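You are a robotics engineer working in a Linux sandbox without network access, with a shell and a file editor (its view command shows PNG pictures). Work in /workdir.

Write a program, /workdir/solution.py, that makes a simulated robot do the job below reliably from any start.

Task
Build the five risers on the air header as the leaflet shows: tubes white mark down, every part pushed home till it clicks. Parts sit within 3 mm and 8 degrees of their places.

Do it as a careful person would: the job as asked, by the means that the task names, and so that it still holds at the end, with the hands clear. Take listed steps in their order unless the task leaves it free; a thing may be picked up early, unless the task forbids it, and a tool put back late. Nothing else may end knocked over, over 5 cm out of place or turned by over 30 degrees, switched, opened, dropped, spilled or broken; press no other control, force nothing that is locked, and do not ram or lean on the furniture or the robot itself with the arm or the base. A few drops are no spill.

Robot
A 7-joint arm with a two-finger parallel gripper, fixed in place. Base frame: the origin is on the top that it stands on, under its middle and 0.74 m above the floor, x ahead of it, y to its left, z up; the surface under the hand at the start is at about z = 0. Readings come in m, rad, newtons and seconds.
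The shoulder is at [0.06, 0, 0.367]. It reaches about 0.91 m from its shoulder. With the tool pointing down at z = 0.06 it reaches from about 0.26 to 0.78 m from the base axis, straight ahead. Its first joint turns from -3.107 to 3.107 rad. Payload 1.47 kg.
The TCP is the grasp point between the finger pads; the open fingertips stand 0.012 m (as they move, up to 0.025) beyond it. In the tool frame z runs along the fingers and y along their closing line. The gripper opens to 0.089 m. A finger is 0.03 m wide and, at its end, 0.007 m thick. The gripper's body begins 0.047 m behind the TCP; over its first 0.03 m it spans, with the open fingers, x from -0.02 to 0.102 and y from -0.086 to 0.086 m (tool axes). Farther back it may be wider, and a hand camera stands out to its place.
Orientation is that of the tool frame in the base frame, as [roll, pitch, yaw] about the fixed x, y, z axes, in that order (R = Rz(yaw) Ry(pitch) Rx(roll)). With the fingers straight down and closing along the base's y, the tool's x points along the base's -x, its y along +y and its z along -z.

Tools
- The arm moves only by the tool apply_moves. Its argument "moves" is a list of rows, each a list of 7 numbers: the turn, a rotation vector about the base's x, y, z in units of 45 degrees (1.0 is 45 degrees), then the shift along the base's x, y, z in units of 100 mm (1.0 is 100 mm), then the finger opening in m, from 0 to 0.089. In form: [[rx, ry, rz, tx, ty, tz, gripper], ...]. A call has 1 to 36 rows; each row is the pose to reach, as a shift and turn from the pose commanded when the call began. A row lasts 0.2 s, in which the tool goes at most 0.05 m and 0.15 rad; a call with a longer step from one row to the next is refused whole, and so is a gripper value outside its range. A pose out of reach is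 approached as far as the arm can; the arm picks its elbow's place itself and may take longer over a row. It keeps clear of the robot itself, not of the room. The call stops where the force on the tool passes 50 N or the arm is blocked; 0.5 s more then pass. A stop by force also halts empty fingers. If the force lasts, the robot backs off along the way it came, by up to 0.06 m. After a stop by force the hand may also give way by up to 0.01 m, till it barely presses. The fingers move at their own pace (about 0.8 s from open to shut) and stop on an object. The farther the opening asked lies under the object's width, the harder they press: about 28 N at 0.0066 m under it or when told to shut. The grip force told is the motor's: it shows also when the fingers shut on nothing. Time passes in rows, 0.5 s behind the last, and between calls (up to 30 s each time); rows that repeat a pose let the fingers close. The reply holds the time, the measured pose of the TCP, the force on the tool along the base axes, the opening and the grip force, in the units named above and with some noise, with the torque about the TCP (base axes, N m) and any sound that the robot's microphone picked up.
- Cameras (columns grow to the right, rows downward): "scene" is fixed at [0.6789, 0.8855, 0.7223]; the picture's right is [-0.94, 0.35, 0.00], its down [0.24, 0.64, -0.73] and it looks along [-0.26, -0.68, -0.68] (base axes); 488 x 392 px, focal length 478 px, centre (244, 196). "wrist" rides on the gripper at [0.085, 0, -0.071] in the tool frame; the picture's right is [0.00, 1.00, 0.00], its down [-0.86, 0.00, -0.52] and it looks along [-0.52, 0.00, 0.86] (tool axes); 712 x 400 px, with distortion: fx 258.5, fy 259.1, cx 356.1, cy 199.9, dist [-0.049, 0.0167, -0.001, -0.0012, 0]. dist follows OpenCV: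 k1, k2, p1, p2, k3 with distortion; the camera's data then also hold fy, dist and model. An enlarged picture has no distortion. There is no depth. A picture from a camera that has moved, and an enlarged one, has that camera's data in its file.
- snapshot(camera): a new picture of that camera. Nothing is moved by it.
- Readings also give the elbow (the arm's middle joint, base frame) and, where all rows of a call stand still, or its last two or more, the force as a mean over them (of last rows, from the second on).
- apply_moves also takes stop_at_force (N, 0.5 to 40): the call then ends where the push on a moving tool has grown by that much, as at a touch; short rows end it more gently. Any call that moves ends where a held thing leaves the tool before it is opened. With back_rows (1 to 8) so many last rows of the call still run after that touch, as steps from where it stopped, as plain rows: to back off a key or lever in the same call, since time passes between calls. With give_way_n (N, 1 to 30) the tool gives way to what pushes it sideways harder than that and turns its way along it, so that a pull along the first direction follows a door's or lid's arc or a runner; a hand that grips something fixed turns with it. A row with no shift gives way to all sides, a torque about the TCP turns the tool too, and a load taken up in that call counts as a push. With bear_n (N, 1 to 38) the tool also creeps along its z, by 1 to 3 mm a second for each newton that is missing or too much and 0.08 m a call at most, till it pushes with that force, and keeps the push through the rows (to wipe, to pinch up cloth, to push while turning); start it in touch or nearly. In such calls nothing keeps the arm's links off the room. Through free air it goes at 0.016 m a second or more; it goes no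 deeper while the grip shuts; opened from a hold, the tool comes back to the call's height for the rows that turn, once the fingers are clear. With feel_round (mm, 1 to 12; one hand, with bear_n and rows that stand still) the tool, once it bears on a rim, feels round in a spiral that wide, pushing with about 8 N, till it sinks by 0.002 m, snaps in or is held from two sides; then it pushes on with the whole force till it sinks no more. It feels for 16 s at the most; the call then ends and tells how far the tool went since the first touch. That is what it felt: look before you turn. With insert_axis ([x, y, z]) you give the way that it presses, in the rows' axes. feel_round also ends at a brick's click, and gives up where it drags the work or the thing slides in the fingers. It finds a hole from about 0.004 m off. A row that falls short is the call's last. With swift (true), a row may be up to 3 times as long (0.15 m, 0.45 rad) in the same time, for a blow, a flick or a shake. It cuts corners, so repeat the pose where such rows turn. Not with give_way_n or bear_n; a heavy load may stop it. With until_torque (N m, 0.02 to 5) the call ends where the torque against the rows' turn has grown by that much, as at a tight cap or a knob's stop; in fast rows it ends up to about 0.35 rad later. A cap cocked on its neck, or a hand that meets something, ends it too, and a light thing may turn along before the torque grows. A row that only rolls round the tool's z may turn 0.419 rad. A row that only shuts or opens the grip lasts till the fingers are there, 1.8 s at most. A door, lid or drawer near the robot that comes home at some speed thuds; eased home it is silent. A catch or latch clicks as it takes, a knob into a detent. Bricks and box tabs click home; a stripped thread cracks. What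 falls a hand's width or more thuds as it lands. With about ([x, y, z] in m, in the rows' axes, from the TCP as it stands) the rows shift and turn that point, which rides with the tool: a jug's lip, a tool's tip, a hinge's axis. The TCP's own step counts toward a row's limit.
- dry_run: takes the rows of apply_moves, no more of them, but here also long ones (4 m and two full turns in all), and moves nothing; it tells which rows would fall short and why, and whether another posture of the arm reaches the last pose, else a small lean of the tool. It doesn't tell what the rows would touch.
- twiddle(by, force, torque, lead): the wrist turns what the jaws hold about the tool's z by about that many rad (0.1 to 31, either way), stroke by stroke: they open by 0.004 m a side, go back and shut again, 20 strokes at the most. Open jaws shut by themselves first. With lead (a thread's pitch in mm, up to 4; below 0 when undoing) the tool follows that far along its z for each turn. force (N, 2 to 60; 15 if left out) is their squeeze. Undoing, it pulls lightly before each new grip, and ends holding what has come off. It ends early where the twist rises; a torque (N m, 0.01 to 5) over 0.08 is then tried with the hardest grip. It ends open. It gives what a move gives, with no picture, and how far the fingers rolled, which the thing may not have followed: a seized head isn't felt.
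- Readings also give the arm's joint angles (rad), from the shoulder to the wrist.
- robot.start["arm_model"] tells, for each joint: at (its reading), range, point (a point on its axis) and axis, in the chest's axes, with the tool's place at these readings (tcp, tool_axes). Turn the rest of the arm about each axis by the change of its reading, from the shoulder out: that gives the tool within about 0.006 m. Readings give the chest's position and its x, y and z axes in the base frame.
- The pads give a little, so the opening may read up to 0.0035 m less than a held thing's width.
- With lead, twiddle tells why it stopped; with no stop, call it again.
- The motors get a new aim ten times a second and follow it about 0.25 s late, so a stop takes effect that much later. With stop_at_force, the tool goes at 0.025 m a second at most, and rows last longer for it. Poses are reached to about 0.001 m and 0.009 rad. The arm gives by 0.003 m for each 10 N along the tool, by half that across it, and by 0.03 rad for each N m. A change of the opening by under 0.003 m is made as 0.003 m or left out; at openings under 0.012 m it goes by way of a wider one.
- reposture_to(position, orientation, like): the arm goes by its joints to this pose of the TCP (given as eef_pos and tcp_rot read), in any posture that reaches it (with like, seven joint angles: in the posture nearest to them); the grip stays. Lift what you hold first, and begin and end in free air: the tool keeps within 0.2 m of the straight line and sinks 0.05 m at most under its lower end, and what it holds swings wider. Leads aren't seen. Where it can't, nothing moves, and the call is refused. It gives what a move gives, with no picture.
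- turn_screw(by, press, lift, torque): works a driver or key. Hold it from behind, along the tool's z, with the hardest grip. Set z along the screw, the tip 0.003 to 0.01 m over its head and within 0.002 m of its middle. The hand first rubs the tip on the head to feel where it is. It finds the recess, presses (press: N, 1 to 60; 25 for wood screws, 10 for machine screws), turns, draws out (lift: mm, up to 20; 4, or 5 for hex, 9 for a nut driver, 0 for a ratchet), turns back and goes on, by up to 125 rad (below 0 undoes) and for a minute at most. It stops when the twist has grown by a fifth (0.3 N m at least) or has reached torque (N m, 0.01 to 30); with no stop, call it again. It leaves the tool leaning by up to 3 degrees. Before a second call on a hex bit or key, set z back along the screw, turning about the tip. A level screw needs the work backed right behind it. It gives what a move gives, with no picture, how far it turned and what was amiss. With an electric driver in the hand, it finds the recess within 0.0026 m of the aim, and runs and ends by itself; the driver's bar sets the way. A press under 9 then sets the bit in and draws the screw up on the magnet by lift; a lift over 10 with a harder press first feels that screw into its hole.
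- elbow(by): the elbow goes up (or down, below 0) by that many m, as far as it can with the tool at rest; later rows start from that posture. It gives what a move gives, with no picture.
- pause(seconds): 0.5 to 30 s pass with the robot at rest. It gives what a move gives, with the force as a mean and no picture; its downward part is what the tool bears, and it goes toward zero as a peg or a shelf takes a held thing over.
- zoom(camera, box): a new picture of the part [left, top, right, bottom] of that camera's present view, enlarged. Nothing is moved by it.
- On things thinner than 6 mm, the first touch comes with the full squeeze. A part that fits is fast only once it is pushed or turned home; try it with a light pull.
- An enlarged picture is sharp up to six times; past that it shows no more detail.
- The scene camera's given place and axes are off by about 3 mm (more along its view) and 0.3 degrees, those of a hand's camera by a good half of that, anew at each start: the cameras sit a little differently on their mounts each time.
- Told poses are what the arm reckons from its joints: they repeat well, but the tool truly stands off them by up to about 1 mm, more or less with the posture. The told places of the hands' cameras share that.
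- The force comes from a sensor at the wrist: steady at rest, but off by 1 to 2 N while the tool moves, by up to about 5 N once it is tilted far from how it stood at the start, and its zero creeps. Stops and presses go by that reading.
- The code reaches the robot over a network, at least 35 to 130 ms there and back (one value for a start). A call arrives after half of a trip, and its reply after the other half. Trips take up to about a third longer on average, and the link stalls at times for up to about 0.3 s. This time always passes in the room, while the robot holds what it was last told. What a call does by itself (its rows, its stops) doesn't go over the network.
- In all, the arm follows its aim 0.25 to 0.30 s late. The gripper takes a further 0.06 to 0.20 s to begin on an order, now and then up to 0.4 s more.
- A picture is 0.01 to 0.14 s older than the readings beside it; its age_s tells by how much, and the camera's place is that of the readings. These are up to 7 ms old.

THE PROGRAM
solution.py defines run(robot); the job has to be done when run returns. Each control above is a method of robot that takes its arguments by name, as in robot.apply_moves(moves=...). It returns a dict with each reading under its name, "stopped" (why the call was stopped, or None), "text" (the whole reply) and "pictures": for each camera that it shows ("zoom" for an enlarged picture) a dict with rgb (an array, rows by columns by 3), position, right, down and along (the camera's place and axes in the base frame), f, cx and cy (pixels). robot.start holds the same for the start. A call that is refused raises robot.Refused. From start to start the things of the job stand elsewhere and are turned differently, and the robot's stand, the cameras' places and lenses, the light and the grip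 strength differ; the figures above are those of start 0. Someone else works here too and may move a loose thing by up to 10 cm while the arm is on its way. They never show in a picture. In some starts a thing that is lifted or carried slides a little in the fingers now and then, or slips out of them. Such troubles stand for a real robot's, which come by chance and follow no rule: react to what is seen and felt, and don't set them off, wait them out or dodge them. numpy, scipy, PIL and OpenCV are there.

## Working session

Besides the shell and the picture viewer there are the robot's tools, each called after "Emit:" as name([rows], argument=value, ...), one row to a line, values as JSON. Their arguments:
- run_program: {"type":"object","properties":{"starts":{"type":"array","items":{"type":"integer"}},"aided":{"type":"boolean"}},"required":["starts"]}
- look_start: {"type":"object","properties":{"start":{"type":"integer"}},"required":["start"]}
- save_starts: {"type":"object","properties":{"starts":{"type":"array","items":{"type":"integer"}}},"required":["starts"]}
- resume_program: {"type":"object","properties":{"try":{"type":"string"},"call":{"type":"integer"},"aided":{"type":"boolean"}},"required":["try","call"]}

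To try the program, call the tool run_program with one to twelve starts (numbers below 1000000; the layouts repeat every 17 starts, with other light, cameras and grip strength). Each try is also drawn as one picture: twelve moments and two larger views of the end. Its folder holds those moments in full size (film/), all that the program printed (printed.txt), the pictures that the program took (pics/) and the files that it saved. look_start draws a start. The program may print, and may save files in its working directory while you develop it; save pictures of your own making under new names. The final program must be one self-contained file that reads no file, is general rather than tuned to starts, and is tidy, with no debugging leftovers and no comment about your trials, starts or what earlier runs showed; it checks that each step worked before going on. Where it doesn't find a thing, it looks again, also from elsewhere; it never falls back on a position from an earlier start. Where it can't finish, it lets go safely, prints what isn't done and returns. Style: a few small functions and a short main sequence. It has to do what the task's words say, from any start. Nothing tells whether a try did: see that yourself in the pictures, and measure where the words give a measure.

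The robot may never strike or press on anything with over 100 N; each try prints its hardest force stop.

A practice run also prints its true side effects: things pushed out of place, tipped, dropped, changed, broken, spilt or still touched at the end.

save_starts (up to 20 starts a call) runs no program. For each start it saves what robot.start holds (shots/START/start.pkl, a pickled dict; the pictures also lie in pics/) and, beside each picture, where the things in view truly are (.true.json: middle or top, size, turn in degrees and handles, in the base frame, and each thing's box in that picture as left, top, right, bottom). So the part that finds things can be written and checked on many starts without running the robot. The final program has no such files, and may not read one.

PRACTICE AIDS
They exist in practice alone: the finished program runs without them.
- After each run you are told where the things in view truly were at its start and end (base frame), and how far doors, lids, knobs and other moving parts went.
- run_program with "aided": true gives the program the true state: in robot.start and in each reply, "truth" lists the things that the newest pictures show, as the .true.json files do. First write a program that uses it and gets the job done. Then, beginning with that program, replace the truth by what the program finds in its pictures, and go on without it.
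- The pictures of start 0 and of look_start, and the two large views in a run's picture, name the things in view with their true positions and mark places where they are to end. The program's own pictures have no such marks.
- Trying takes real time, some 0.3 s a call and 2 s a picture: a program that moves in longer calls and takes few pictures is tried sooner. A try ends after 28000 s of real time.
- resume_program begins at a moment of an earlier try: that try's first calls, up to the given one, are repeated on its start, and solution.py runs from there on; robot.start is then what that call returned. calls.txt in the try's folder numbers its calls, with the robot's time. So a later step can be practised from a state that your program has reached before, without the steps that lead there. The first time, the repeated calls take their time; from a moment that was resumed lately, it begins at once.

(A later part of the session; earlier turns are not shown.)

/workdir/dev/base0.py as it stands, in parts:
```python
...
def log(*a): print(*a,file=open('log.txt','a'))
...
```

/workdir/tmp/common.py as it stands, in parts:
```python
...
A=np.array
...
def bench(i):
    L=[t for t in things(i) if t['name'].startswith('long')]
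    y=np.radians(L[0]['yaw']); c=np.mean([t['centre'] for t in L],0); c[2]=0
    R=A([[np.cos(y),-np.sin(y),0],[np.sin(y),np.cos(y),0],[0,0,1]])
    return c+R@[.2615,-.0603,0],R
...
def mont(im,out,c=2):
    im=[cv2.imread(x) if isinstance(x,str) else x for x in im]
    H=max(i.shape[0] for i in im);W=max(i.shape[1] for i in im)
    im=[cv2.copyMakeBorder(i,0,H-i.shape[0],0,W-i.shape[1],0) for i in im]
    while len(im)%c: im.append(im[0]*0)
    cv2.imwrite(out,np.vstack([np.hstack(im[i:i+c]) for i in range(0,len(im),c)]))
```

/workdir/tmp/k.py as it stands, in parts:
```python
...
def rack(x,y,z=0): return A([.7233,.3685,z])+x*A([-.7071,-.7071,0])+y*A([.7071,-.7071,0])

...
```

View /workdir/tmp/a.png

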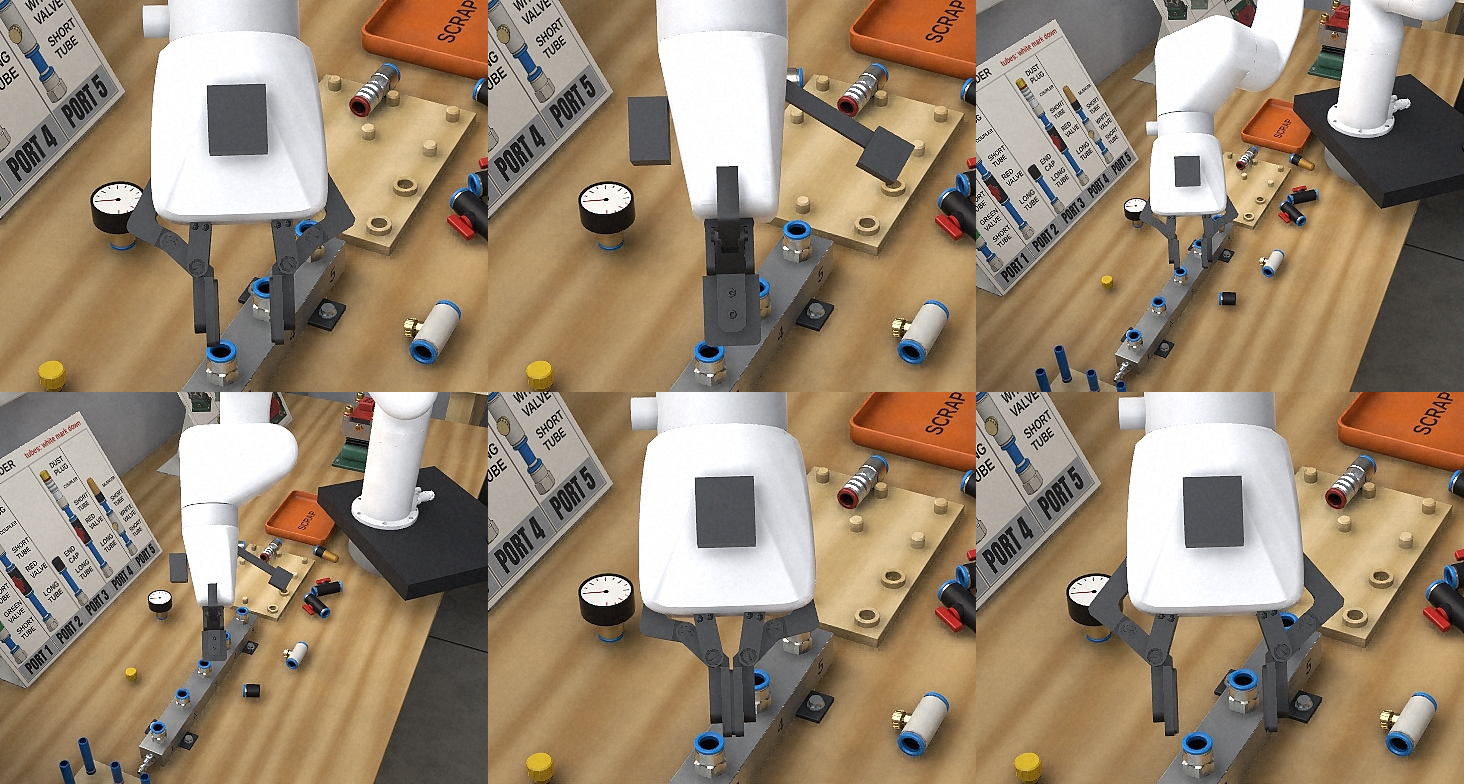

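```bash
cd /workdir; mkdir -p src; ls src; cat > src/10_geo.py <<'E'
"""Builds the five risers of the leaflet on the air header.

The bench is found in the scene picture and measured with the wrist camera. Each part is then looked at,
picked, checked in the hand, set on its riser and pressed until it clicks. Poses are 4 x 4 matrices in the
base frame; a part's own frame has its origin at the end that goes down and its z along its axis.
"""
import itertools
from dataclasses import dataclass

import cv2
import numpy as np
from scipy.spatial.transform import Rotation

MM = 0.001
X, Y, Z = np.eye(3)


class Setback(Exception):
    """A step did not work; it may work after a new look."""


# ---------------------------------------------------------------- poses and solids

def unit(v):
    return v / (np.linalg.norm(v, axis=-1, keepdims=True) + 1e-12)


def shift(v):
    v = np.asarray(v, float)
    pose = np.tile(np.eye(4), v.shape[:-1] + (1, 1))
    pose[..., :3, 3] = v
    return pose


def turn(axis, angle):
    k = np.zeros((4, 4))
    k[:3, :3] = np.cross(np.eye(3), axis)
    angle = np.asarray(angle, float)[..., None, None]
    return np.eye(4) + np.sin(angle) * k + (1 - np.cos(angle)) * (k @ k)


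def frame(origin, rotation):
    pose = shift(origin)
    pose[..., :3, :3] = rotation
    return pose


def twist(v):
    """The pose for a shift v[:3] and a rotation vector v[3:]."""
    return frame(v[:3], Rotation.from_rotvec(v[3:]).as_matrix())


def between(a, b):
    """Shift and rotation vector, in base axes, that take pose a to pose b."""
    rotation = b[..., :3, :3] @ np.swapaxes(a[..., :3, :3], -1, -2)
    return np.concatenate([b[..., :3, 3] - a[..., :3, 3], Rotation.from_matrix(rotation).as_rotvec()], -1)


def apply(pose, points):
    return points @ np.swapaxes(pose[..., :3, :3], -1, -2) + pose[..., None, :3, 3]


def circle(count):
    return np.arange(count) * 2 * np.pi / count


inv = np.linalg.inv
OTHER, BLUE, RED, GREEN, GOLD, DARK, PALE, STEEL, UNSEEN = range(9)
SOLID = np.dtype([('pose', float, (4, 4)), ('half', float, 3), ('round', bool), ('colour', int)])


def box(x0, x1, y0, y1, z0, z1):
    """A box from its bounds in mm."""
    low, high = MM * np.array([(x0, y0, z0), (x1, y1, z1)])
    return np.array([(shift((low + high) / 2), (high - low) / 2, False, OTHER)], SOLID)


def rod(z0, z1, radius, colour=OTHER, x=0, y=0):
    """A cylinder along z, in mm."""
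    middle, half = MM * np.array([(x, y, (z0 + z1) / 2), (radius, radius, (z1 - z0) / 2)])
    return np.array([(shift(middle), half, True, colour)], SOLID)


def join(*solids):
    return np.concatenate(solids)


def moved(pose, solids):
    solids = solids.copy()
    solids['pose'] = pose @ solids['pose']
    return solids


def local(solids, points, weight=1):
    """The x, y and z of n points (directions, with weight 0) in each of m solids' frames, as m x n arrays."""
    back = inv(solids['pose']).astype(np.float32)
    points = points.astype(np.float32).T
    return [back[:, i, :3] @ points + weight * back[:, i, 3:] for i in range(3)]


def distances(solids, points):
    """Signed distances from each solid (rows) to each point (columns)."""
    x, y, z = local(solids, points)
    half, is_round = solids['half'].astype(np.float32), solids['round'][:, None]
    a = np.where(is_round, np.sqrt(x * x + y * y), np.abs(x)) - half[:, 0:1]
    b = np.where(is_round, a * 0 - 1, np.abs(y) - half[:, 1:2])
    c = np.abs(z) - half[:, 2:3]
    outside = np.sqrt(sum(np.maximum(d, 0) ** 2 for d in (a, b, c)))
    return outside + np.minimum(np.maximum(np.maximum(a, b), c), 0)


def clearance(solids, poses, balls, horizon=0.03):
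    """For each pose, the least gap between the solids and the balls (x, y, z, radius) that ride with it."""
    middle = balls[:, :3].mean(0, keepdims=True)
    reach = (np.linalg.norm(balls[:, :3] - middle, axis=1) + balls[:, 3]).max()
    flat = poses.reshape(-1, 4, 4)
    gaps = np.full(len(flat), horizon)
    for i in range(0, len(flat), 100):
        near = distances(solids, apply(flat[i:i + 100], middle)[:, 0]) < reach + horizon
        which = i + np.flatnonzero(near.any(0))
        if len(which):
            gap = distances(solids[near.any(1)], apply(flat[which], balls[:, :3]).reshape(-1, 3)).min(0)
            gaps[which] = np.minimum(horizon, (gap.reshape(len(which), -1) - balls[:, 3]).min(1))
    return gaps.reshape(poses.shape[:-2])


def cast(rods, eyes, rays):
    """Range to, and colour of, the first cylinder that each ray meets."""
    (x, y, z), (u, v, w) = local(rods, eyes), local(rods, rays, 0)
    radius, half = rods['half'].astype(np.float32).T[::2, :, None]
    flat = u * u + v * v + 1e-12
    middle = -(x * u + y * v) / flat
    room = (radius ** 2 - (x + middle * u) ** 2 - (y + middle * v) ** 2) / flat
    width, w = np.sqrt(np.maximum(room, 0)), np.where(np.abs(w) < 1e-6, np.float32(1e-6), w)
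    enter = np.maximum(middle - width, -z / w - half / np.abs(w))
    leave = np.minimum(middle + width, -z / w + half / np.abs(w))
    enter[(room < 0) | (enter > leave)] = np.inf
    depth = enter.min(0)
    return depth, np.where(np.isfinite(depth), rods['colour'][enter.argmin(0)], OTHER)


def hull_points(solids):
    """Points round both ends of each solid."""
    ring = np.c_[np.cos(circle(16)), np.sin(circle(16))]
    square = ring / np.abs(ring).max(1, keepdims=True)
    ends = [np.r_[np.c_[shape, -np.ones(16)], np.c_[shape, np.ones(16)]] for shape in (square, ring)]
    return apply(solids['pose'], np.array(ends)[solids['round'].astype(int)] * solids['half'][:, None])


E
cat > src/20_arm.py <<'E'
# ---------------------------------------------------------------- the arm's shape and kinematics

SHOULDER, UPPER_ARM = np.array([0.06, 0, 0.367]), np.array([0.0525, 0, 0.293])
FOREARM, WRIST = np.array([-0.0775, 0, 0.3425]), np.array([-0.076, 0, 0.2468])
HALF_TURN = turn(Z, np.pi)
LOW = np.array([-2.9, -1.9, -2.9, 0.6, -2.85, -1.4, -2.85])
HIGH = np.array([2.9, 1.9, 2.9, 2.9, 2.85, 2.4, 2.85])
LINK_BALLS = {link: MM * np.array(balls) for link, balls in {
    1: [(0, 0, 180, 50)],
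    2: [(-52, 0, -100, 50), (-30, 55, -70, 44), (0, 55, 0, 48), (0, 10, 0, 50), (0, -30, 0, 50)],
    3: [(0, -70, 0, 48), (-35, -68, 42, 44), (-70, -65, 85, 44), (-77, 0, 105, 48), (-77, 0, 150, 46)],
    4: [(0, 0, -150, 44), (0, -28, -118, 40), (0, -55, -85, 38), (0, -55, -42, 40), (0, -55, 0, 42)],
    5: [(0, -15, 0, 44), (0, 40, 0, 44), (-38, 32, 0, 42), (-76, 25, 0, 42), (-76, 0, -5, 45), (-76, 0, 30, 45),
        (-76, 0, 62, 45), (-76, 0, 92, 45)]}.items()}
STAND = join(box(-145, 153, -136, 219, 62, 102), rod(0, 70, 105, x=4, y=42), rod(100, 425, 62, x=60),
             rod(100, 1400, 35, x=-90, y=170))
PAD_LENGTH, PAD_HALF_WIDTH, FULL_OPENING = 0.038, 0.0155, 0.089


def fingertip(opening):
    """How far the fingertips stand beyond the TCP."""
    return np.sqrt(0.055 ** 2 - (opening / 2 - 0.009) ** 2) - 0.030


def finger_balls(opening):
    """Balls that fill both fingers up to their knuckles."""
    finger = [(x, y, 0, 0) for x in (-15.5, 0, 15.5) for y in (0, 7)]
    finger += [(x, 3.5, -3.5, 3.5) for x in (-12, -6, 0, 6, 12)]
    finger += [(x, 3.5, z, 3.5) for x in (-12, 12) for z in (-10, -17, -25, -34)]
    finger += [(x, 7, z, 7) for x in (-6, 6) for z in (-14, -23, -32)]
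    finger += [(x, 9, -44, 9) for x in (-7, 7)]
    finger = MM * np.array(finger) + (0, opening / 2, fingertip(opening), 0)
    return np.r_[finger, finger * (1, -1, 1, 1)]


def palm_balls(opening):
    """Balls that fill the finger linkage, the gripper's body and the camera."""
    wide = np.interp(opening, (0.012, 0.030, 0.089), (58, 65, 86))
    side = [(0, wide - 10, z, 13) for z in (-50, -68)] + [(0, (wide + opening / MM / 2) / 2, -35, 13)]
    side += [(x, y, -56, 12) for x in (-13, 14) for y in (0, 21, 42)] + [(0, 0, -56, 12), (0, 22, -56, 12)]
    side += [(0, y, -80, 29) for y in (0, 28)] + [(x, 24, z, 31) for x in (-12, 3) for z in (-112, -138)]
    side += [(-48, 8, z, 18) for z in (-87, -108)]
    side += [(91, 0, -84, 23), (68, 0, -97, 12), (48, 0, -108, 12)]
    side = MM * np.array(side)
    return np.unique(np.r_[side, side * (1, -1, 1, 1)], axis=0)


def links(q):
    """Frames of the six links and of the tool, for joint angles q[..., 7]."""
    frames, pose = [], shift(SHOULDER)
    for joint, offset in enumerate((0 * Z, 0 * Z, UPPER_ARM, 0 * Z, 0 * Z, 0 * Z, 0 * Z)):
        before = {4: FOREARM, 6: WRIST}.get(joint, 0 * Z)
        pose = pose @ shift(before) @ turn((Z, Y)[joint % 2], q[..., joint]) @ shift(offset)
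        frames.append(pose)
    return frames[:6] + [pose @ HALF_TURN]


def jacobian(frames):
    tool = frames[6][..., :3, 3]
    pivots = [frames[i][..., :3, 3] for i in (0, 1, 1, 3, 4, 5, 6)]
    axes = [frames[i][..., :3, (2, 1)[i % 2]] for i in range(7)]
    return np.stack([np.concatenate([np.cross(a, tool - p), a], -1) for a, p in zip(axes, pivots)], -1)


def allowed(q):
    return ((q > LOW) & (q < HIGH)).all(-1)


def postures(pose, count=40):
    """Joint angles that reach a tool pose, one set for each of many angles of the last joint."""
    def about(axis, angle):
        return turn(axis, angle)[..., :3, :3]

    def within(rotation, v):
        return np.einsum('nji,nj->ni', rotation, v)

    q7, branch = np.repeat(np.linspace(LOW[6], HIGH[6], count), 2), np.tile([1, -1], count)
    hand = (pose @ HALF_TURN)[:3, :3] @ about(Z, -q7)
    span = pose[:3, 3] - hand @ WRIST - SHOULDER
    bend = ((span ** 2).sum(1) - UPPER_ARM @ UPPER_ARM - FOREARM @ FOREARM) / 2
    with np.errstate(invalid='ignore'):
        q4 = np.arccos(unit(UPPER_ARM) @ unit(FOREARM)) + np.arccos(bend / np.linalg.norm(UPPER_ARM) / np.linalg.norm(FOREARM))
        seen4, seen6 = about(Y, -q4) @ UPPER_ARM + FOREARM, within(hand, span)
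        q6 = branch * np.arccos(seen4[:, 2] / np.hypot(seen6[:, 0], seen6[:, 2])) - np.arctan2(seen6[:, 0], seen6[:, 2])
    q6 = (q6 + np.pi) % (2 * np.pi) - np.pi
    wrist = hand @ about(Y, -q6)
    seen5 = within(wrist, span)
    q5 = np.arctan2(-seen5[:, 1] / seen4[:, 0], seen5[:, 0] / seen4[:, 0])
    arm = wrist @ about(Z, -q5) @ about(Y, -q4)
    q = [np.c_[np.arctan2(s * arm[:, 1, 2], s * arm[:, 0, 2]), s * np.arccos(np.clip(arm[:, 2, 2], -1, 1)),
               np.arctan2(s * arm[:, 2, 1], -s * arm[:, 2, 0]), q4, q5, q6, q7] for s in (1, -1)]
    q = np.concatenate(q)
    return q[allowed(q)]


def follow(q, pose):
    """Where the joints go when the tool moves straight to a nearby pose; NaN where they can't follow."""
    start = q
    for _ in range(4):
        frames = links(q)
        j, error = jacobian(frames), between(frames[6], pose)
        jt = np.swapaxes(j, -1, -2)
        q = q + (jt @ np.linalg.solve(j @ jt + 1e-5 * np.eye(6), error[..., None]))[..., 0]
    good = (np.abs(error).max(-1) < 0.002) & (np.abs(q - start).max(-1) < 0.6) & allowed(q)
    return q, good


def arm_clearance(solids, frames):
    """Least gap between the arm's links and the solids, and between the hand and the upper arm."""
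    gaps = [clearance(solids, frames[link], balls) for link, balls in LINK_BALLS.items()]
    hand = apply(frames[6], MM * np.array([(0, 0, -20), (0, 0, -100), (70, 0, -85)]))
    upper = apply(frames[1], MM * np.array([(0, 50, 0), (0, 30, 120), (0, 0, 200), (50, 0, 290)]))
    gaps.append(np.linalg.norm(hand[..., None, :] - upper[..., None, :, :], axis=-1).min((-1, -2)) - 0.13)
    return np.min(gaps, 0)


def hand_clearance(solids, poses, opening):
    return np.minimum(clearance(solids, poses, finger_balls(opening)), clearance(solids, poses, palm_balls(opening)) - 0.003)


def awkwardness(q):
    """A cost that prefers a high elbow, a bent wrist and joints away from their limits."""
    near_limit = np.maximum(0, 0.5 - np.minimum(q - LOW, HIGH - q)).sum(-1)
    elbow = links(q)[2][..., 2, 3]
    return (4 * (0.66 - elbow) + 2 * near_limit + 0.5 * np.clip(0.4 - q[..., 5], 0, 1)
            + 0.6 * np.maximum(0, np.abs(q[..., 0]) - 1.5) + 1.5 * np.clip(-q[..., 1] - 0.5, 0, 1))


def reach(solids, path, now):
    """The best joint angles for each of a few nearby tool poses, and their cost; None if there are none."""
    q = postures(path[0])
    track = [q]
    for pose in path[1:]:
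        if len(q):
            q, good = follow(track[-1], pose)
            track = [earlier[good] for earlier in track + [q]]
            q = track[-1]
    if not len(q):
        return None
    track = np.stack(track, 1)
    gap = arm_clearance(solids, links(track)).min(1)
    cost = awkwardness(track).max(1) + 0.12 * np.abs(track[:, 0] - now).sum(1) + 30 * (0.03 - gap)
    best = np.argmin(np.where(gap > 0.008, cost, np.inf))
    return (track[best], cost[best]) if gap[best] > 0.008 else None


def route(gap, start, goal):
    """Corners of a joint-space path along which gap(q) stays open: straight if possible, else from two random trees."""
    ends, end_gaps = np.array([start, goal]), gap(np.array([start, goal]))

    def free_part(a, b):
        """The farthest point towards b that can be reached from a."""
        q = np.linspace(a, b, 2 + int(np.linalg.norm(b - a) / 0.035))
        from_ends = np.linalg.norm(q[:, None] - ends, axis=-1)
        needed = np.minimum(0.02, (np.minimum(end_gaps - 0.001, 0.7 * end_gaps) + 0.02 * from_ends).min(1))
        for i in range(0, len(q), 24):
            blocked = np.flatnonzero(gap(q[i:i + 24]) < needed[i:i + 24])
            if len(blocked):
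                return q[max(0, i + blocked[0] - 3)]
        return b

    def is_free(a, b):
        return np.array_equal(free_part(a, b), b)

    def grow(tree, target):
        branch = min(tree, key=lambda nodes: np.linalg.norm(nodes[-1] - target))
        tree.append(branch + [free_part(branch[-1], target)])
        return tree[-1][-1]

    if is_free(start, goal):
        return [start, goal]
    random, trees = np.random.default_rng(), ([[start]], [[goal]])
    for attempt in range(500):
        near = start + random.random() * (goal - start) + random.normal(size=7) * min(1, 0.25 + 0.01 * attempt)
        near[1] *= random.uniform(0.3, 1)
        reached = grow(trees[attempt % 2], np.clip(near, LOW, HIGH))
        if np.array_equal(grow(trees[1 - attempt % 2], reached), reached):
            nodes, path, i = trees[0][-1] + trees[1][-1][-2::-1], [start], 0
            while i < len(nodes) - 1:
                i = next(k for k in range(len(nodes) - 1, i, -1) if k == i + 1 or is_free(nodes[i], nodes[k]))
                path.append(nodes[i])
            return path
    raise Setback('no free way for the arm')


E
cat > tmp/t1.py <<'E'
import sys,time; sys.path.insert(0,'tmp')
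from common import *
exec(open('src/10_geo.py').read()+open('src/20_arm.py').read())
for i in (0,3,9):
    s=start(i); q=A(s['joint angles']); T=links(q)[6]
    P=frame(s['eef_pos'],Rotation.from_euler('xyz',s['tcp_rot']).as_matrix())
    print(between(T,P)*1000)
    t=time.time(); Q=postures(P); print(len(Q),np.abs(between(links(Q)[6],P)).max(),time.time()-t)
    S=join(STAND,box(-2000,2000,-2000,2000,-100,0))
    t=time.time(); print(reach(S,[P,shift([0,0,-.06])@P,shift([0,0.03,-.06])@P],q),time.time()-t)
print(len(finger_balls(.03)),len(palm_balls(.03)),fingertip(.02),fingertip(.089),fingertip(0))
E
python3 tmp/t1.py
```

```text
[-0.166  0.058 -0.41   1.089 -0.276 -0.084]
28 3.908873225100251e-12 0.0014872550964355469
(array([[-1.575, -0.575,  1.088,  2.2  ,  0.527,  1.277,  2.412],
       [-1.623, -0.532,  1.219,  2.316,  0.565,  1.098,  2.406],
       [-1.54 , -0.583,  1.198,  2.336,  0.606,  1.123,  2.443]]), np.float64(0.6393809234603169)) 0.007651805877685547
[ 0.133 -0.306  0.514  0.729 -0.352  0.379]
32 3.942512982746393e-12 0.0010881423950195312
(array([[-1.585, -0.553,  1.135,  2.255,  0.538,  1.197,  2.412],
       [-1.662, -0.491,  1.295,  2.357,  0.566,  1.009,  2.412],
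       [-1.57 , -0.539,  1.269,  2.378,  0.609,  1.031,  2.45 ]]), np.float64(0.6191802808767404)) 0.008997678756713867
[-0.476  0.204  0.119  0.837  0.777  0.347]
39 3.6802227931787e-12 0.0014913082122802734
(array([[ 1.541, -0.137, -0.263,  2.443, -0.048,  0.831, -1.827],
       [ 1.548, -0.   , -0.272,  2.505,  0.   ,  0.636, -1.864],
       [ 1.559,  0.086, -0.262,  2.401,  0.037,  0.657, -1.871]]), np.float64(0.3406571661538256)) 0.008769750595092773
54 37 0.024990908339470076 0.01200892762258994 0.024258639865002145
```

```bash
cd /workdir; cat runs/025_start0/calls.txt | tail -12; python3 - <<'E'
import pickle,glob
for f in ['runs/016_start0/'+x for x in ('cap_w.pkl','cap_a.pkl')]+['runs/005_start0/hdr0.pkl','runs/004_start0/top_cap.pkl']:
    try:
        p=pickle.load(open(f,'rb')); print({k:(v if k in('f','cx','cy','age_s','fy','dist') else '') for k,v in p.items()})
    except Exception as e: print(e)
E
grep -h "left the tool\|thud\|snap" runs/0*/log.txt | cut -c1-400 | sed 's/.*open/open/' | sort | uniq -c | sort -rn | head -20; python3 -c "
import sys; sys.path.insert(0,'tmp')
from common import *
print(start(0)['text'])
for i in range(17): p=start(i)['pictures']['scene']; print(i,p['rgb'].shape,round(p['f']),p.get('dist'),p['position'].round(2))
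"
```

```text
293 409.0 s apply_moves
294 410.8 s apply_moves
295 412.2 s reposture_to
296 413.6 s reposture_to
297 415.0 s reposture_to
298 416.5 s reposture_to
299 418.0 s reposture_to
300 419.5 s reposture_to
301 420.9 s reposture_to
302 422.3 s reposture_to
303 423.7 s reposture_to
304 423.8 s zoom
{'position': '', 'right': '', 'down': '', 'along': '', 'f': 396.3, 'cx': 354.5, 'cy': 78.3, 'age_s': 0.111, 'rgb': '', 'tcp': '', 'R': '', 'truth': ''}
{'position': '', 'right': '', 'down': '', 'along': '', 'f': 2863.5, 'cx': 429.2, 'cy': 265.2, 'age_s': 0.136, 'rgb': '', 'tcp': '', 'R': '', 'truth': ''}
{'position': '', 'right': '', 'down': '', 'along': '', 'f': 397.6, 'cx': 354.7, 'cy': 197.9, 'age_s': 0.139, 'rgb': '', 'tcp': '', 'R': '', 'truth': ''}
{'position': '', 'right': '', 'down': '', 'along': '', 'f': 1539.9, 'cx': 356.1, 'cy': 198.0, 'age_s': 0.139, 'rgb': '', 'tcp': '', 'R': '', 'truth': ''}
      1 repo off [ 0.1   0.33 -0.33  0.02 -0.38 -0.01  0.05] the held thing left the tool; the commanded pose is now the measured one
      1 open 0.0604 0.0 ['heard: thud']
      1 open 0.0208 27.5 ['the tool went since the first touch: [-0.0018, 0.0, -0.025]', 'heard: snap', 'stops so far: 1, the hardest at 65 N', 'stopped in row 2: the force on the tool passed its limit at 65 N (the readings are from after the stop); the commanded pose is now the measured one']
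      1 open 0.0127 28.1 ['the tool went since the first touch: [-0.0025, 0.0033, -0.0165]', 'heard: snap', 'stopped in row 2: it sank and bears again, or is held from two sides; the commanded pose is now the measured one']
      1 open 0.0127 28.0 ['the tool went since the first touch: [0.0011, -0.0025, -0.0166]', 'heard: snap', 'stopped in row 2: it sank and bears again, or is held from two sides; the commanded pose is now the measured one']
      1 open 0.0127 27.9 ['the tool went since the first touch: [-0.001, 0.0003, -0.0149]', 'heard: snap', 'stopped in row 2: it sank and bears again, or is held from two sides; the commanded pose is now the measured one']
      1 open 0.0127 27.9 ['mean force: [-8.52, -3.71, 18.02]', 'heard: snap']
      1 open 0.0127 27.8 ['the tool went since the first touch: [0.0001, 0.0003, -0.0163]', 'heard: snap', 'stopped in row 2: it sank and bears again, or is held from two sides; the commanded pose is now the measured one']
      1 open 0.0127 27.6 ['mean force: [-4.24, -2.65, 16.95]', 'heard: snap']
      1 open 0.0124 27.9 ['heard: snap']
      1 open 0.0124 27.5 ['the tool went since the first touch: [-0.0037, 0.0018, -0.0592]', 'heard: snap', 'stops so far: 1, the hardest at 65 N', 'stopped in row 2: it sank and bears again, or is held from two sides; the commanded pose is now the measured one']
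      1 open 0.0079 0.0 ['stopped in row 3: the held thing left the tool; the commanded pose is now the measured one']
time: 0.0
eef_pos: [0.4484, -0.1146, 0.3442]
tcp_rot: [-3.142, 0.0, -3.142]
contact_force: [0.3, 0.0, -0.2]
torque: [-0.01, 0.04, 0.0]
opening: 0.0888
grip_force: 0.1
joint angles: [-1.803, -0.873, 1.152, 2.166, 0.78, 1.468, 2.203]
elbow: [0.155, 0.194, 0.5719]
chest position: [0.0, -0.0001, 0.3668]
chest axes: [[1.0, 0.0, 0.0], [0.0, 1.0, 0.0], [0.0, 0.0, 1.0]]
0 (392, 488, 3) 478 None [0.68 0.89 0.72]
1 (392, 488, 3) 449 None [1.14 0.06 0.71]
2 (392, 488, 3) 432 None [0.51 0.74 0.8 ]
3 (392, 488, 3) 408 None [1.28 0.06 0.73]
4 (392, 488, 3) 538 None [ 1.16 -0.7   1.16]
5 (392, 488, 3) 407 None [0.36 0.72 0.9 ]
6 (392, 488, 3) 491 None [-0.46 -0.23  0.63]
7 (392, 488, 3) 538 None [ 1.16 -0.62  1.11]
8 (392, 488, 3) 437 None [ 1.21 -0.06  0.69]
9 (392, 488, 3) 538 None [0.5  0.94 1.15]
10 (392, 488, 3) 435 None [ 0.37 -0.95  0.79]
11 (392, 488, 3) 416 None [ 1.12 -0.56  0.72]
12 (392, 488, 3) 458 None [0.34 0.93 0.61]
13 (392, 488, 3) 426 None [0.52 0.95 0.61]
14 (392, 488, 3) 446 None [1.03 0.21 0.73]
15 (392, 488, 3) 456 None [-0.17 -0.54  0.65]
16 (392, 488, 3) 418 None [0.71 0.87 0.74]
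```

```bash
cd /workdir; cat > src/30_things.py <<'E'
# ---------------------------------------------------------------- the workplace and the parts

PORTS = [shift((x, 0, 0.052)) for x in (-0.14, -0.07, 0, 0.07, 0.14)]
RACK = [(kind, shift((x, y, 0.005))) for kind, y in (('short tube', -0.03), ('short tube', 0.015), ('long tube', 0.06))
        for x in (-0.2215, -0.2615, -0.3015)]
PORT_COLLARS = join(*[moved(port, join(rod(-2.7, 0, 10.2, BLUE), rod(-0.1, 0.02, 6.2, DARK), rod(-8, -2.7, 9.3, STEEL)))
                      for port in PORTS])
HEADER = join(box(-165, 165, -15, 15, 0, 32), box(-196, 174, -9, 9, 7, 25), box(100, 120, -40, 40, 0, 12),
              box(-120, -100, -40, 40, 0, 12), *[moved(port, rod(-20, -3, 12.5)) for port in PORTS], PORT_COLLARS[::3])
BOARDS = join(box(-322, -200, -50, 80, 0, 16), box(200, 390, -50, 95, 0, 10))
TABLE = box(-1500, 1500, -1500, 1500, -200, 0)
ROOM = join(box(440, 630, -50, 105, 0, 25), box(560, 940, 220, 420, 0, 350), box(800, 950, -60, 80, 0, 150),
            box(-190, 1500, 420, 600, 280, 360), box(-1500, 1500, 510, 700, 0, 2000), box(-1200, -950, -1500, 1500, 0, 2000),
            box(-700, -450, -650, -380, 0, 120))
CARD = turn(X, -np.pi / 6)
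LEAFLET = join(moved(CARD, box(-215, 215, -4, 4, 0, 302)), box(-215, 215, 0, 190, 0, 3), box(-215, 215, 145, 195, 0, 255))


E
cat > src/40_robot.py <<'E'
# ---------------------------------------------------------------- moving the robot

class Arm:
    """The robot's controls, with poses as matrices."""

    def __init__(self, robot):
        self.robot, self.clicks, self.opening = robot, 0, FULL_OPENING
        self.note(robot.start)
        pictures = robot.start['pictures']
        self.sizes = {camera: np.array(picture['rgb'].shape[1::-1]) for camera, picture in pictures.items()}
        self.focal = pictures['wrist']['f']
        self.camera = inv(self.pose) @ camera_pose(pictures['wrist'])

    def note(self, reply):
        self.reply, self.q = reply, np.array(reply['joint angles'])
        self.pose = frame(reply['eef_pos'], Rotation.from_euler('xyz', reply['tcp_rot']).as_matrix())
        self.clicks += any('heard' in line and 'snap' in line for line in reply['text'].splitlines())
        return reply

    def nudge(self, step, rest=0, pace=0.04, **options):
        """Shifts and turns the tool by step, in rows of at most pace, and rests there for some rows."""
        count = int(np.ceil(max(1e-6, np.linalg.norm(step[:3]) / pace, np.linalg.norm(step[3:]) / 0.14)))
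        shares = np.minimum(1, np.arange(1, count + rest + 1) / count)
        rows = [[*(share * step[3:] * 4 / np.pi).tolist(), *(share * step[:3] * 10).tolist(), float(self.opening)]
                for share in shares]
        return self.note(self.robot.apply_moves(moves=rows, **options))

    def move(self, pose, **options):
        return self.nudge(between(self.pose, pose), **options)

    def grip(self, opening):
        self.opening = min(opening, FULL_OPENING)
        return self.nudge(np.zeros(6))['opening']

    def force(self):
        return np.array(self.nudge(np.zeros(6), rest=1)['mean force'])

    def swing(self, q, pose):
        angles = Rotation.from_matrix(pose[:3, :3]).as_euler('xyz')
        reply = self.note(self.robot.reposture_to(position=pose[:3, 3].tolist(), orientation=angles.tolist(), like=q.tolist()))
        if reply['stopped']:
            raise Setback(reply['stopped'])

    def trace(self, corners, pose):
        """Follows a joint-space path in short swings; False if the arm refuses or strays from it."""
        for a, b in zip(corners, corners[1:]):
            done, stride = 0, 1 / max(1, np.ceil(np.abs(b - a).max() / 0.6))
            while done < 1:
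                for share in np.minimum(1, done + stride * np.array([1.0001, 0.5, 0.25, 1.3])):
                    q = a + share * (b - a)
                    try:
                        self.swing(q, pose if b is corners[-1] and share == 1 else links(q)[6])
                        break
                    except self.robot.Refused:
                        continue
                else:
                    return False
                done = share
                if np.abs(self.q - q).max() > 0.15:
                    return False
        return True

    def travel(self, solids, q, pose, load=None):
        """Takes the arm, and the balls of its load, round the solids to a posture."""
        def gap(angles):
            frames = links(angles)
            gaps = [arm_clearance(solids, frames), hand_clearance(solids, frames[6], max(self.opening, self.reply['opening']))]
            return np.min(gaps + ([] if load is None else [clearance(solids, frames[6], load)]), 0)

        for _ in range(4):
            if self.trace(route(gap, self.q, q), pose) or np.abs(between(self.pose, pose)).max() < 0.004:
                return
        raise Setback('the arm would not take the way planned')

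    def picture(self, camera, middle, zoom):
        """An enlarged picture round a point, given as shares of the camera's width and height."""
        half = 0.5 / zoom
        middle = np.clip(middle, half, 1 - half)
        bounds = np.r_[middle - half, middle + half] * np.tile(self.sizes[camera] - 0.01, 2)
        picture = self.note(self.robot.zoom(camera=camera, box=np.maximum(bounds, 0).tolist()))['pictures']['zoom']
        return View(picture, self.pose @ self.camera if camera == 'wrist' else camera_pose(picture))

    def close_up(self, point, width):
        """A wrist picture that spans about width at a point."""
        x, y, z = apply(inv(self.pose @ self.camera), point[None])[0]
        size = self.sizes['wrist']
        zoom = np.clip(size[1] * z / self.focal / width, 1, 6)
        return self.picture('wrist', 0.5 + self.focal * np.array([x, y]) / z / size, zoom)

    def panorama(self):
        """All that the wrist camera sees, in four enlarged pictures."""
        return [self.picture('wrist', np.array(middle), 2) for middle in itertools.product((0.25, 0.75), repeat=2)]

    def overlook(self, solids, point, distance, lean, earlier=()):
        """Takes the wrist camera to look at a point, turned as differently from earlier tool poses as is easy."""
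        poses = np.array([shift(point) @ turn(Z, side) @ turn(Y, tilt) @ turn(Z, roll - side) @ turn(X, np.pi)
                          @ shift(-distance * Z) @ inv(self.camera)
                          for tilt in (lean, lean + 0.35) for side in circle(8) for roll in circle(8)])
        eyes = (poses @ self.camera)[:, :3, 3]
        sight = shift(point + np.linspace(0.3, 1, 12)[:, None, None] * (eyes - point))
        poses = poses[(clearance(solids, sight, np.zeros((1, 4))).min(0) > 0.012)
                      & (hand_clearance(solids, poses, self.opening) > 0.02)]
        options = []
        for pose in poses[RANDOM.permutation(len(poses))]:
            found = reach(solids, [pose], self.q)
            if found:
                novelty = min([1.6] + [np.linalg.norm(between(other, pose)[3:]) for other in earlier])
                aslant = np.arccos(-(pose @ self.camera)[2, 2]) - lean
                options.append((found[1] - 1.5 * novelty + 2 * aslant, found[0][0], pose))
            if len(options) == 40:
                break
        if not options:
            raise Setback('no place to look from')
        self.travel(solids, *min(options, key=lambda option: option[0])[1:])
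        self.nudge(np.zeros(6))


E
sed -i 's/^X, Y, Z = np.eye(3)$/X, Y, Z = np.eye(3)\nRANDOM = np.random.default_rng(0)/' src/10_geo.py
sed -i 's/random, trees = np.random.default_rng(), (\[\[start\]\], \[\[goal\]\])/trees = [[start]], [[goal]]/; s/random\.random()/RANDOM.random()/; s/random\.normal(/RANDOM.normal(/; s/random\.uniform(/RANDOM.uniform(/' src/20_arm.py
cat > src/50_view.py <<'E'
# ---------------------------------------------------------------- pictures

def camera_pose(picture):
    axes = Rotation.from_matrix(np.c_[picture['right'], picture['down'], picture['along']])
    return frame(picture['position'], axes.as_matrix())


def colour_labels(rgb):
    """The colour class of each pixel; the wooden table is OTHER."""
    red, green, blue = np.moveaxis(np.log(cv2.GaussianBlur(rgb, (0, 0), 0.7) + 8), -1, 0)
    warm, yellow, light = red - green, green - blue, rgb.max(-1)
    tests = {BLUE: (warm < -0.2) & (yellow < -0.1), GREEN: (warm < -0.25) & (yellow > 0.12), RED: (warm > 0.75) & (yellow < 0.4),
             DARK: light < 62, GOLD: (yellow > 0.8) & (warm < 0.6), PALE: warm + yellow < 0.25}
    return np.select(list(tests.values()), list(tests), OTHER).astype(np.uint8)


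class View:
    """A picture without distortion, and where it was taken from."""

    def __init__(self, picture, pose):
        self.pose, self.focal, self.centre = pose, picture['f'], np.array([picture['cx'], picture['cy']]) - 0.5
        self.rgb = picture['rgb'].astype(np.float32)
        self.labels = colour_labels(self.rgb)

    @property
    def eye(self):
        return self.pose[:3, 3]

    def project(self, points):
        seen = (points - self.eye) @ self.pose[:3, :3]
        return self.centre + self.focal * seen[..., :2] / np.maximum(seen[..., 2:], 1e-3)

    def rays(self, pixels):
        flat = (pixels - self.centre) / self.focal
        return unit(np.concatenate([flat, np.ones_like(flat[..., :1])], -1)) @ self.pose[:3, :3].T

    def label_at(self, pixels, labels=None):
        labels = self.labels if labels is None else labels
        u, v = np.moveaxis(np.rint(pixels).astype(int), -1, 0)
        inside = (u >= 0) & (v >= 0) & (u < labels.shape[1]) & (v < labels.shape[0])
        return np.where(inside, labels[v * inside, u * inside], UNSEEN)

    def on_level(self, pixels, height):
        rays = self.rays(pixels)
        return self.eye + rays * (height - self.eye[2]) / np.minimum(rays[..., 2:], -0.05)


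# ---------------------------------------------------------------- finding the bench and the leaflet

def on_table(spots):
    """Poses for rows of x, y and heading."""
    return shift(spots * (1, 1, 0)) @ turn(Z, spots[..., 2])


def match(view, marks, spots):
    """The place on the table, near one of the spots, where marks (point, colour, weight) fit best, and how well."""
    points, colours, weights = (np.array(column) for column in zip(*marks))

    def score(tried):
        return (view.label_at(view.project(apply(on_table(tried), points))) == colours) @ weights / weights.clip(0).sum()

    best = spots[np.concatenate([score(some) for some in np.array_split(spots, 1 + len(spots) // 5000)]).argmax()]
    for spread in (1, 0.7, 0.5):
        tried = best + spread * RANDOM.normal(size=(1500, 3)) * (0.004, 0.004, 0.02)
        scores = score(tried)
        best = tried[np.argsort(-scores)[:30]].mean(0)
    return on_table(best), scores.max()


def find_bench(view):
    """The header's frame, from the pattern of its blue ports and the tubes in the rack."""
    rim = 0.008 * np.c_[np.cos(circle(4)), np.sin(circle(4)), np.zeros(4)]
    marks = [(point, BLUE, 1) for port in PORTS for point in apply(port, rim - 0.001 * Z)]
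    marks += [(port[:3, 3] + side * 0.03 * X, BLUE, -2) for port in PORTS for side in (-1, 1)]
    marks += [(slot[:3, 3] + height * Z, BLUE, 1) for _, slot in RACK for height in (0.028, 0.046)]
    blue = np.argwhere(view.labels == BLUE)[::3, ::-1]
    middles = view.on_level(blue, 0.05)[:, :2]
    spots = [(x, y, heading) for x, y in middles[np.linalg.norm(middles, axis=1) < 1] for heading in circle(180)]
    return match(view, marks, np.array(spots + [(0, 0, 0)]))


def find_leaflet(view, bench):
    """The frame of the leaflet's lower edge, from the risers drawn on it."""
    drawn = {BLUE: [(-185, 53), (-185, 137), (-103, 60), (-103, 80), (-103, 169), (-22, 58), (-22, 78), (61, 60), (61, 80),
                    (61, 169), (143, 53), (143, 137)],
             DARK: [(-185, 175), (-100, 129), (63, 129), (-22, 113), (143, 158)], GOLD: [(-103, 239), (61, 239)],
             PALE: [(-200, 230), (-150, 230), (-22, 160), (-22, 220), (20, 190), (190, 240)]}
    marks = [(apply(CARD, MM * np.array([(x, 0, z)]))[0], colour, 1) for colour in drawn for x, z in drawn[colour]]
    spots = np.mgrid[-0.3:0.2:0.006, 0.04:0.42:0.006, -0.6:0.6:0.04].reshape(3, -1).T
    spots = np.c_[apply(bench, spots * (1, 1, 0))[:, :2], spots[:, 2] + np.arctan2(bench[1, 0], bench[0, 0])]
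    return match(view, marks, spots)


E
cat > tmp/lib.py <<'E'
import sys,time,glob; sys.path.insert(0,'/workdir/tmp')
from common import *
import common
tbench=common.bench
for _f in sorted(glob.glob('/workdir/src/*.py')): exec(compile(open(_f).read(),_f,'exec'))
def true_bench(i): c,R=tbench(i); return frame(c,R)
def draw(view,solids,img=None,col=(0,255,0),k=1):
    img=np.ascontiguousarray(view.rgb[:,:,::-1].astype(np.uint8)) if img is None else img
    for P in hull_points(solids):
        if ((P-view.eye)@view.pose[:3,2]).min()<.01: continue
        u=(view.project(P)+.5)*k-.5
        if np.abs(u).max()<1e4: cv2.polylines(img,[cv2.convexHull((u*16).astype(np.int32))],True,col,1,cv2.LINE_AA,4)
    return img
PAL=A([(90,130,160),(255,80,0),(0,0,255),(0,200,0),(0,230,255),(0,0,0),(255,255,255),(160,160,160),(200,0,200)],np.uint8)
E
cat > tmp/t2.py <<'E'
from lib import *
ims=[]
for i in range(17):
    p=start(i)['pictures']['scene']; v=View(p,camera_pose(p)); t=time.time()
    B,s=find_bench(v); t1=time.time(); L,s2=find_leaflet(v,B); d=between(true_bench(i),B); l=inv(B)@L
    print(i,'%.2f'%s,(d[:2]*1000).round(1),np.degrees(d[5]).round(1),'leaflet %.2f'%s2,l[:2,3],np.degrees(np.arctan2(l[1,0],l[0,0])).round(),'%.1f %.1f'%(t1-t,time.time()-t1))
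    im=draw(v,join(moved(B,join(HEADER,BOARDS,ROOM)),STAND)); ims.append(draw(v,moved(L,LEAFLET),im,(0,0,255)))
mont(ims[:9],'tmp/a.png',3); mont(ims[9:],'tmp/b.png',3)
E
python3 tmp/t2.py
```

```text
0 1.00 [2.8 3.3] -0.1 leaflet 1.00 [0.097 0.263] -0.0 0.6 0.3
1 1.00 [-1.8 -2.2] -0.3 leaflet 0.88 [0.052 0.283] 2.0 0.4 0.2
2 1.00 [-1.  -4.2] 0.2 leaflet 0.96 [0.011 0.248] 8.0 0.4 0.3
3 0.95 [ 2.5 -2. ] 0.0 leaflet 0.84 [-0.112  0.289] 5.0 0.2 0.3
4 1.00 [ 4.7 -4.1] 0.3 leaflet 0.76 [-0.013  0.234] -3.0 0.2 0.2
5 0.92 [-1.7  0.2] 0.2 leaflet 0.84 [-0.005  0.276] 1.0 0.3 0.3
6 1.00 [1.1 3.1] 0.0 leaflet 0.76 [-0.093  0.192] -1.0 0.6 0.2
7 1.00 [0.7 0.9] -0.2 leaflet 0.92 [-0.105  0.269] 11.0 0.3 0.2
8 0.97 [-0.6  0.7] -0.3 leaflet 0.92 [0.034 0.27 ] -4.0 0.4 0.2
9 1.00 [-11.8  -3.6] 0.4 leaflet 0.96 [-0.068  0.254] 7.0 0.2 0.2
10 0.84 [-2.  5.] 0.2 leaflet 0.84 [-0.113  0.28 ] -8.0 0.2 0.3
11 0.87 [ 0.8 -0.6] -0.2 leaflet 0.76 [-0.041  0.28 ] 6.0 0.2 0.3
12 0.97 [-1.9  5.5] -0.7 leaflet 0.96 [-0.109  0.161] 13.0 0.6 0.2
13 1.00 [-0.6 -1.1] 0.3 leaflet 0.80 [0.15  0.234] 9.0 0.3 0.2
14 1.00 [ 3.  -2.4] 0.3 leaflet 0.96 [0.036 0.28 ] 5.0 0.4 0.2
15 1.00 [-1.6  1.3] 0.3 leaflet 0.84 [0.055 0.298] 2.0 0.5 0.2
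16 0.95 [-0.  -8.6] 0.1 leaflet 0.92 [-0.008  0.294] -6.0 0.3 0.2
```

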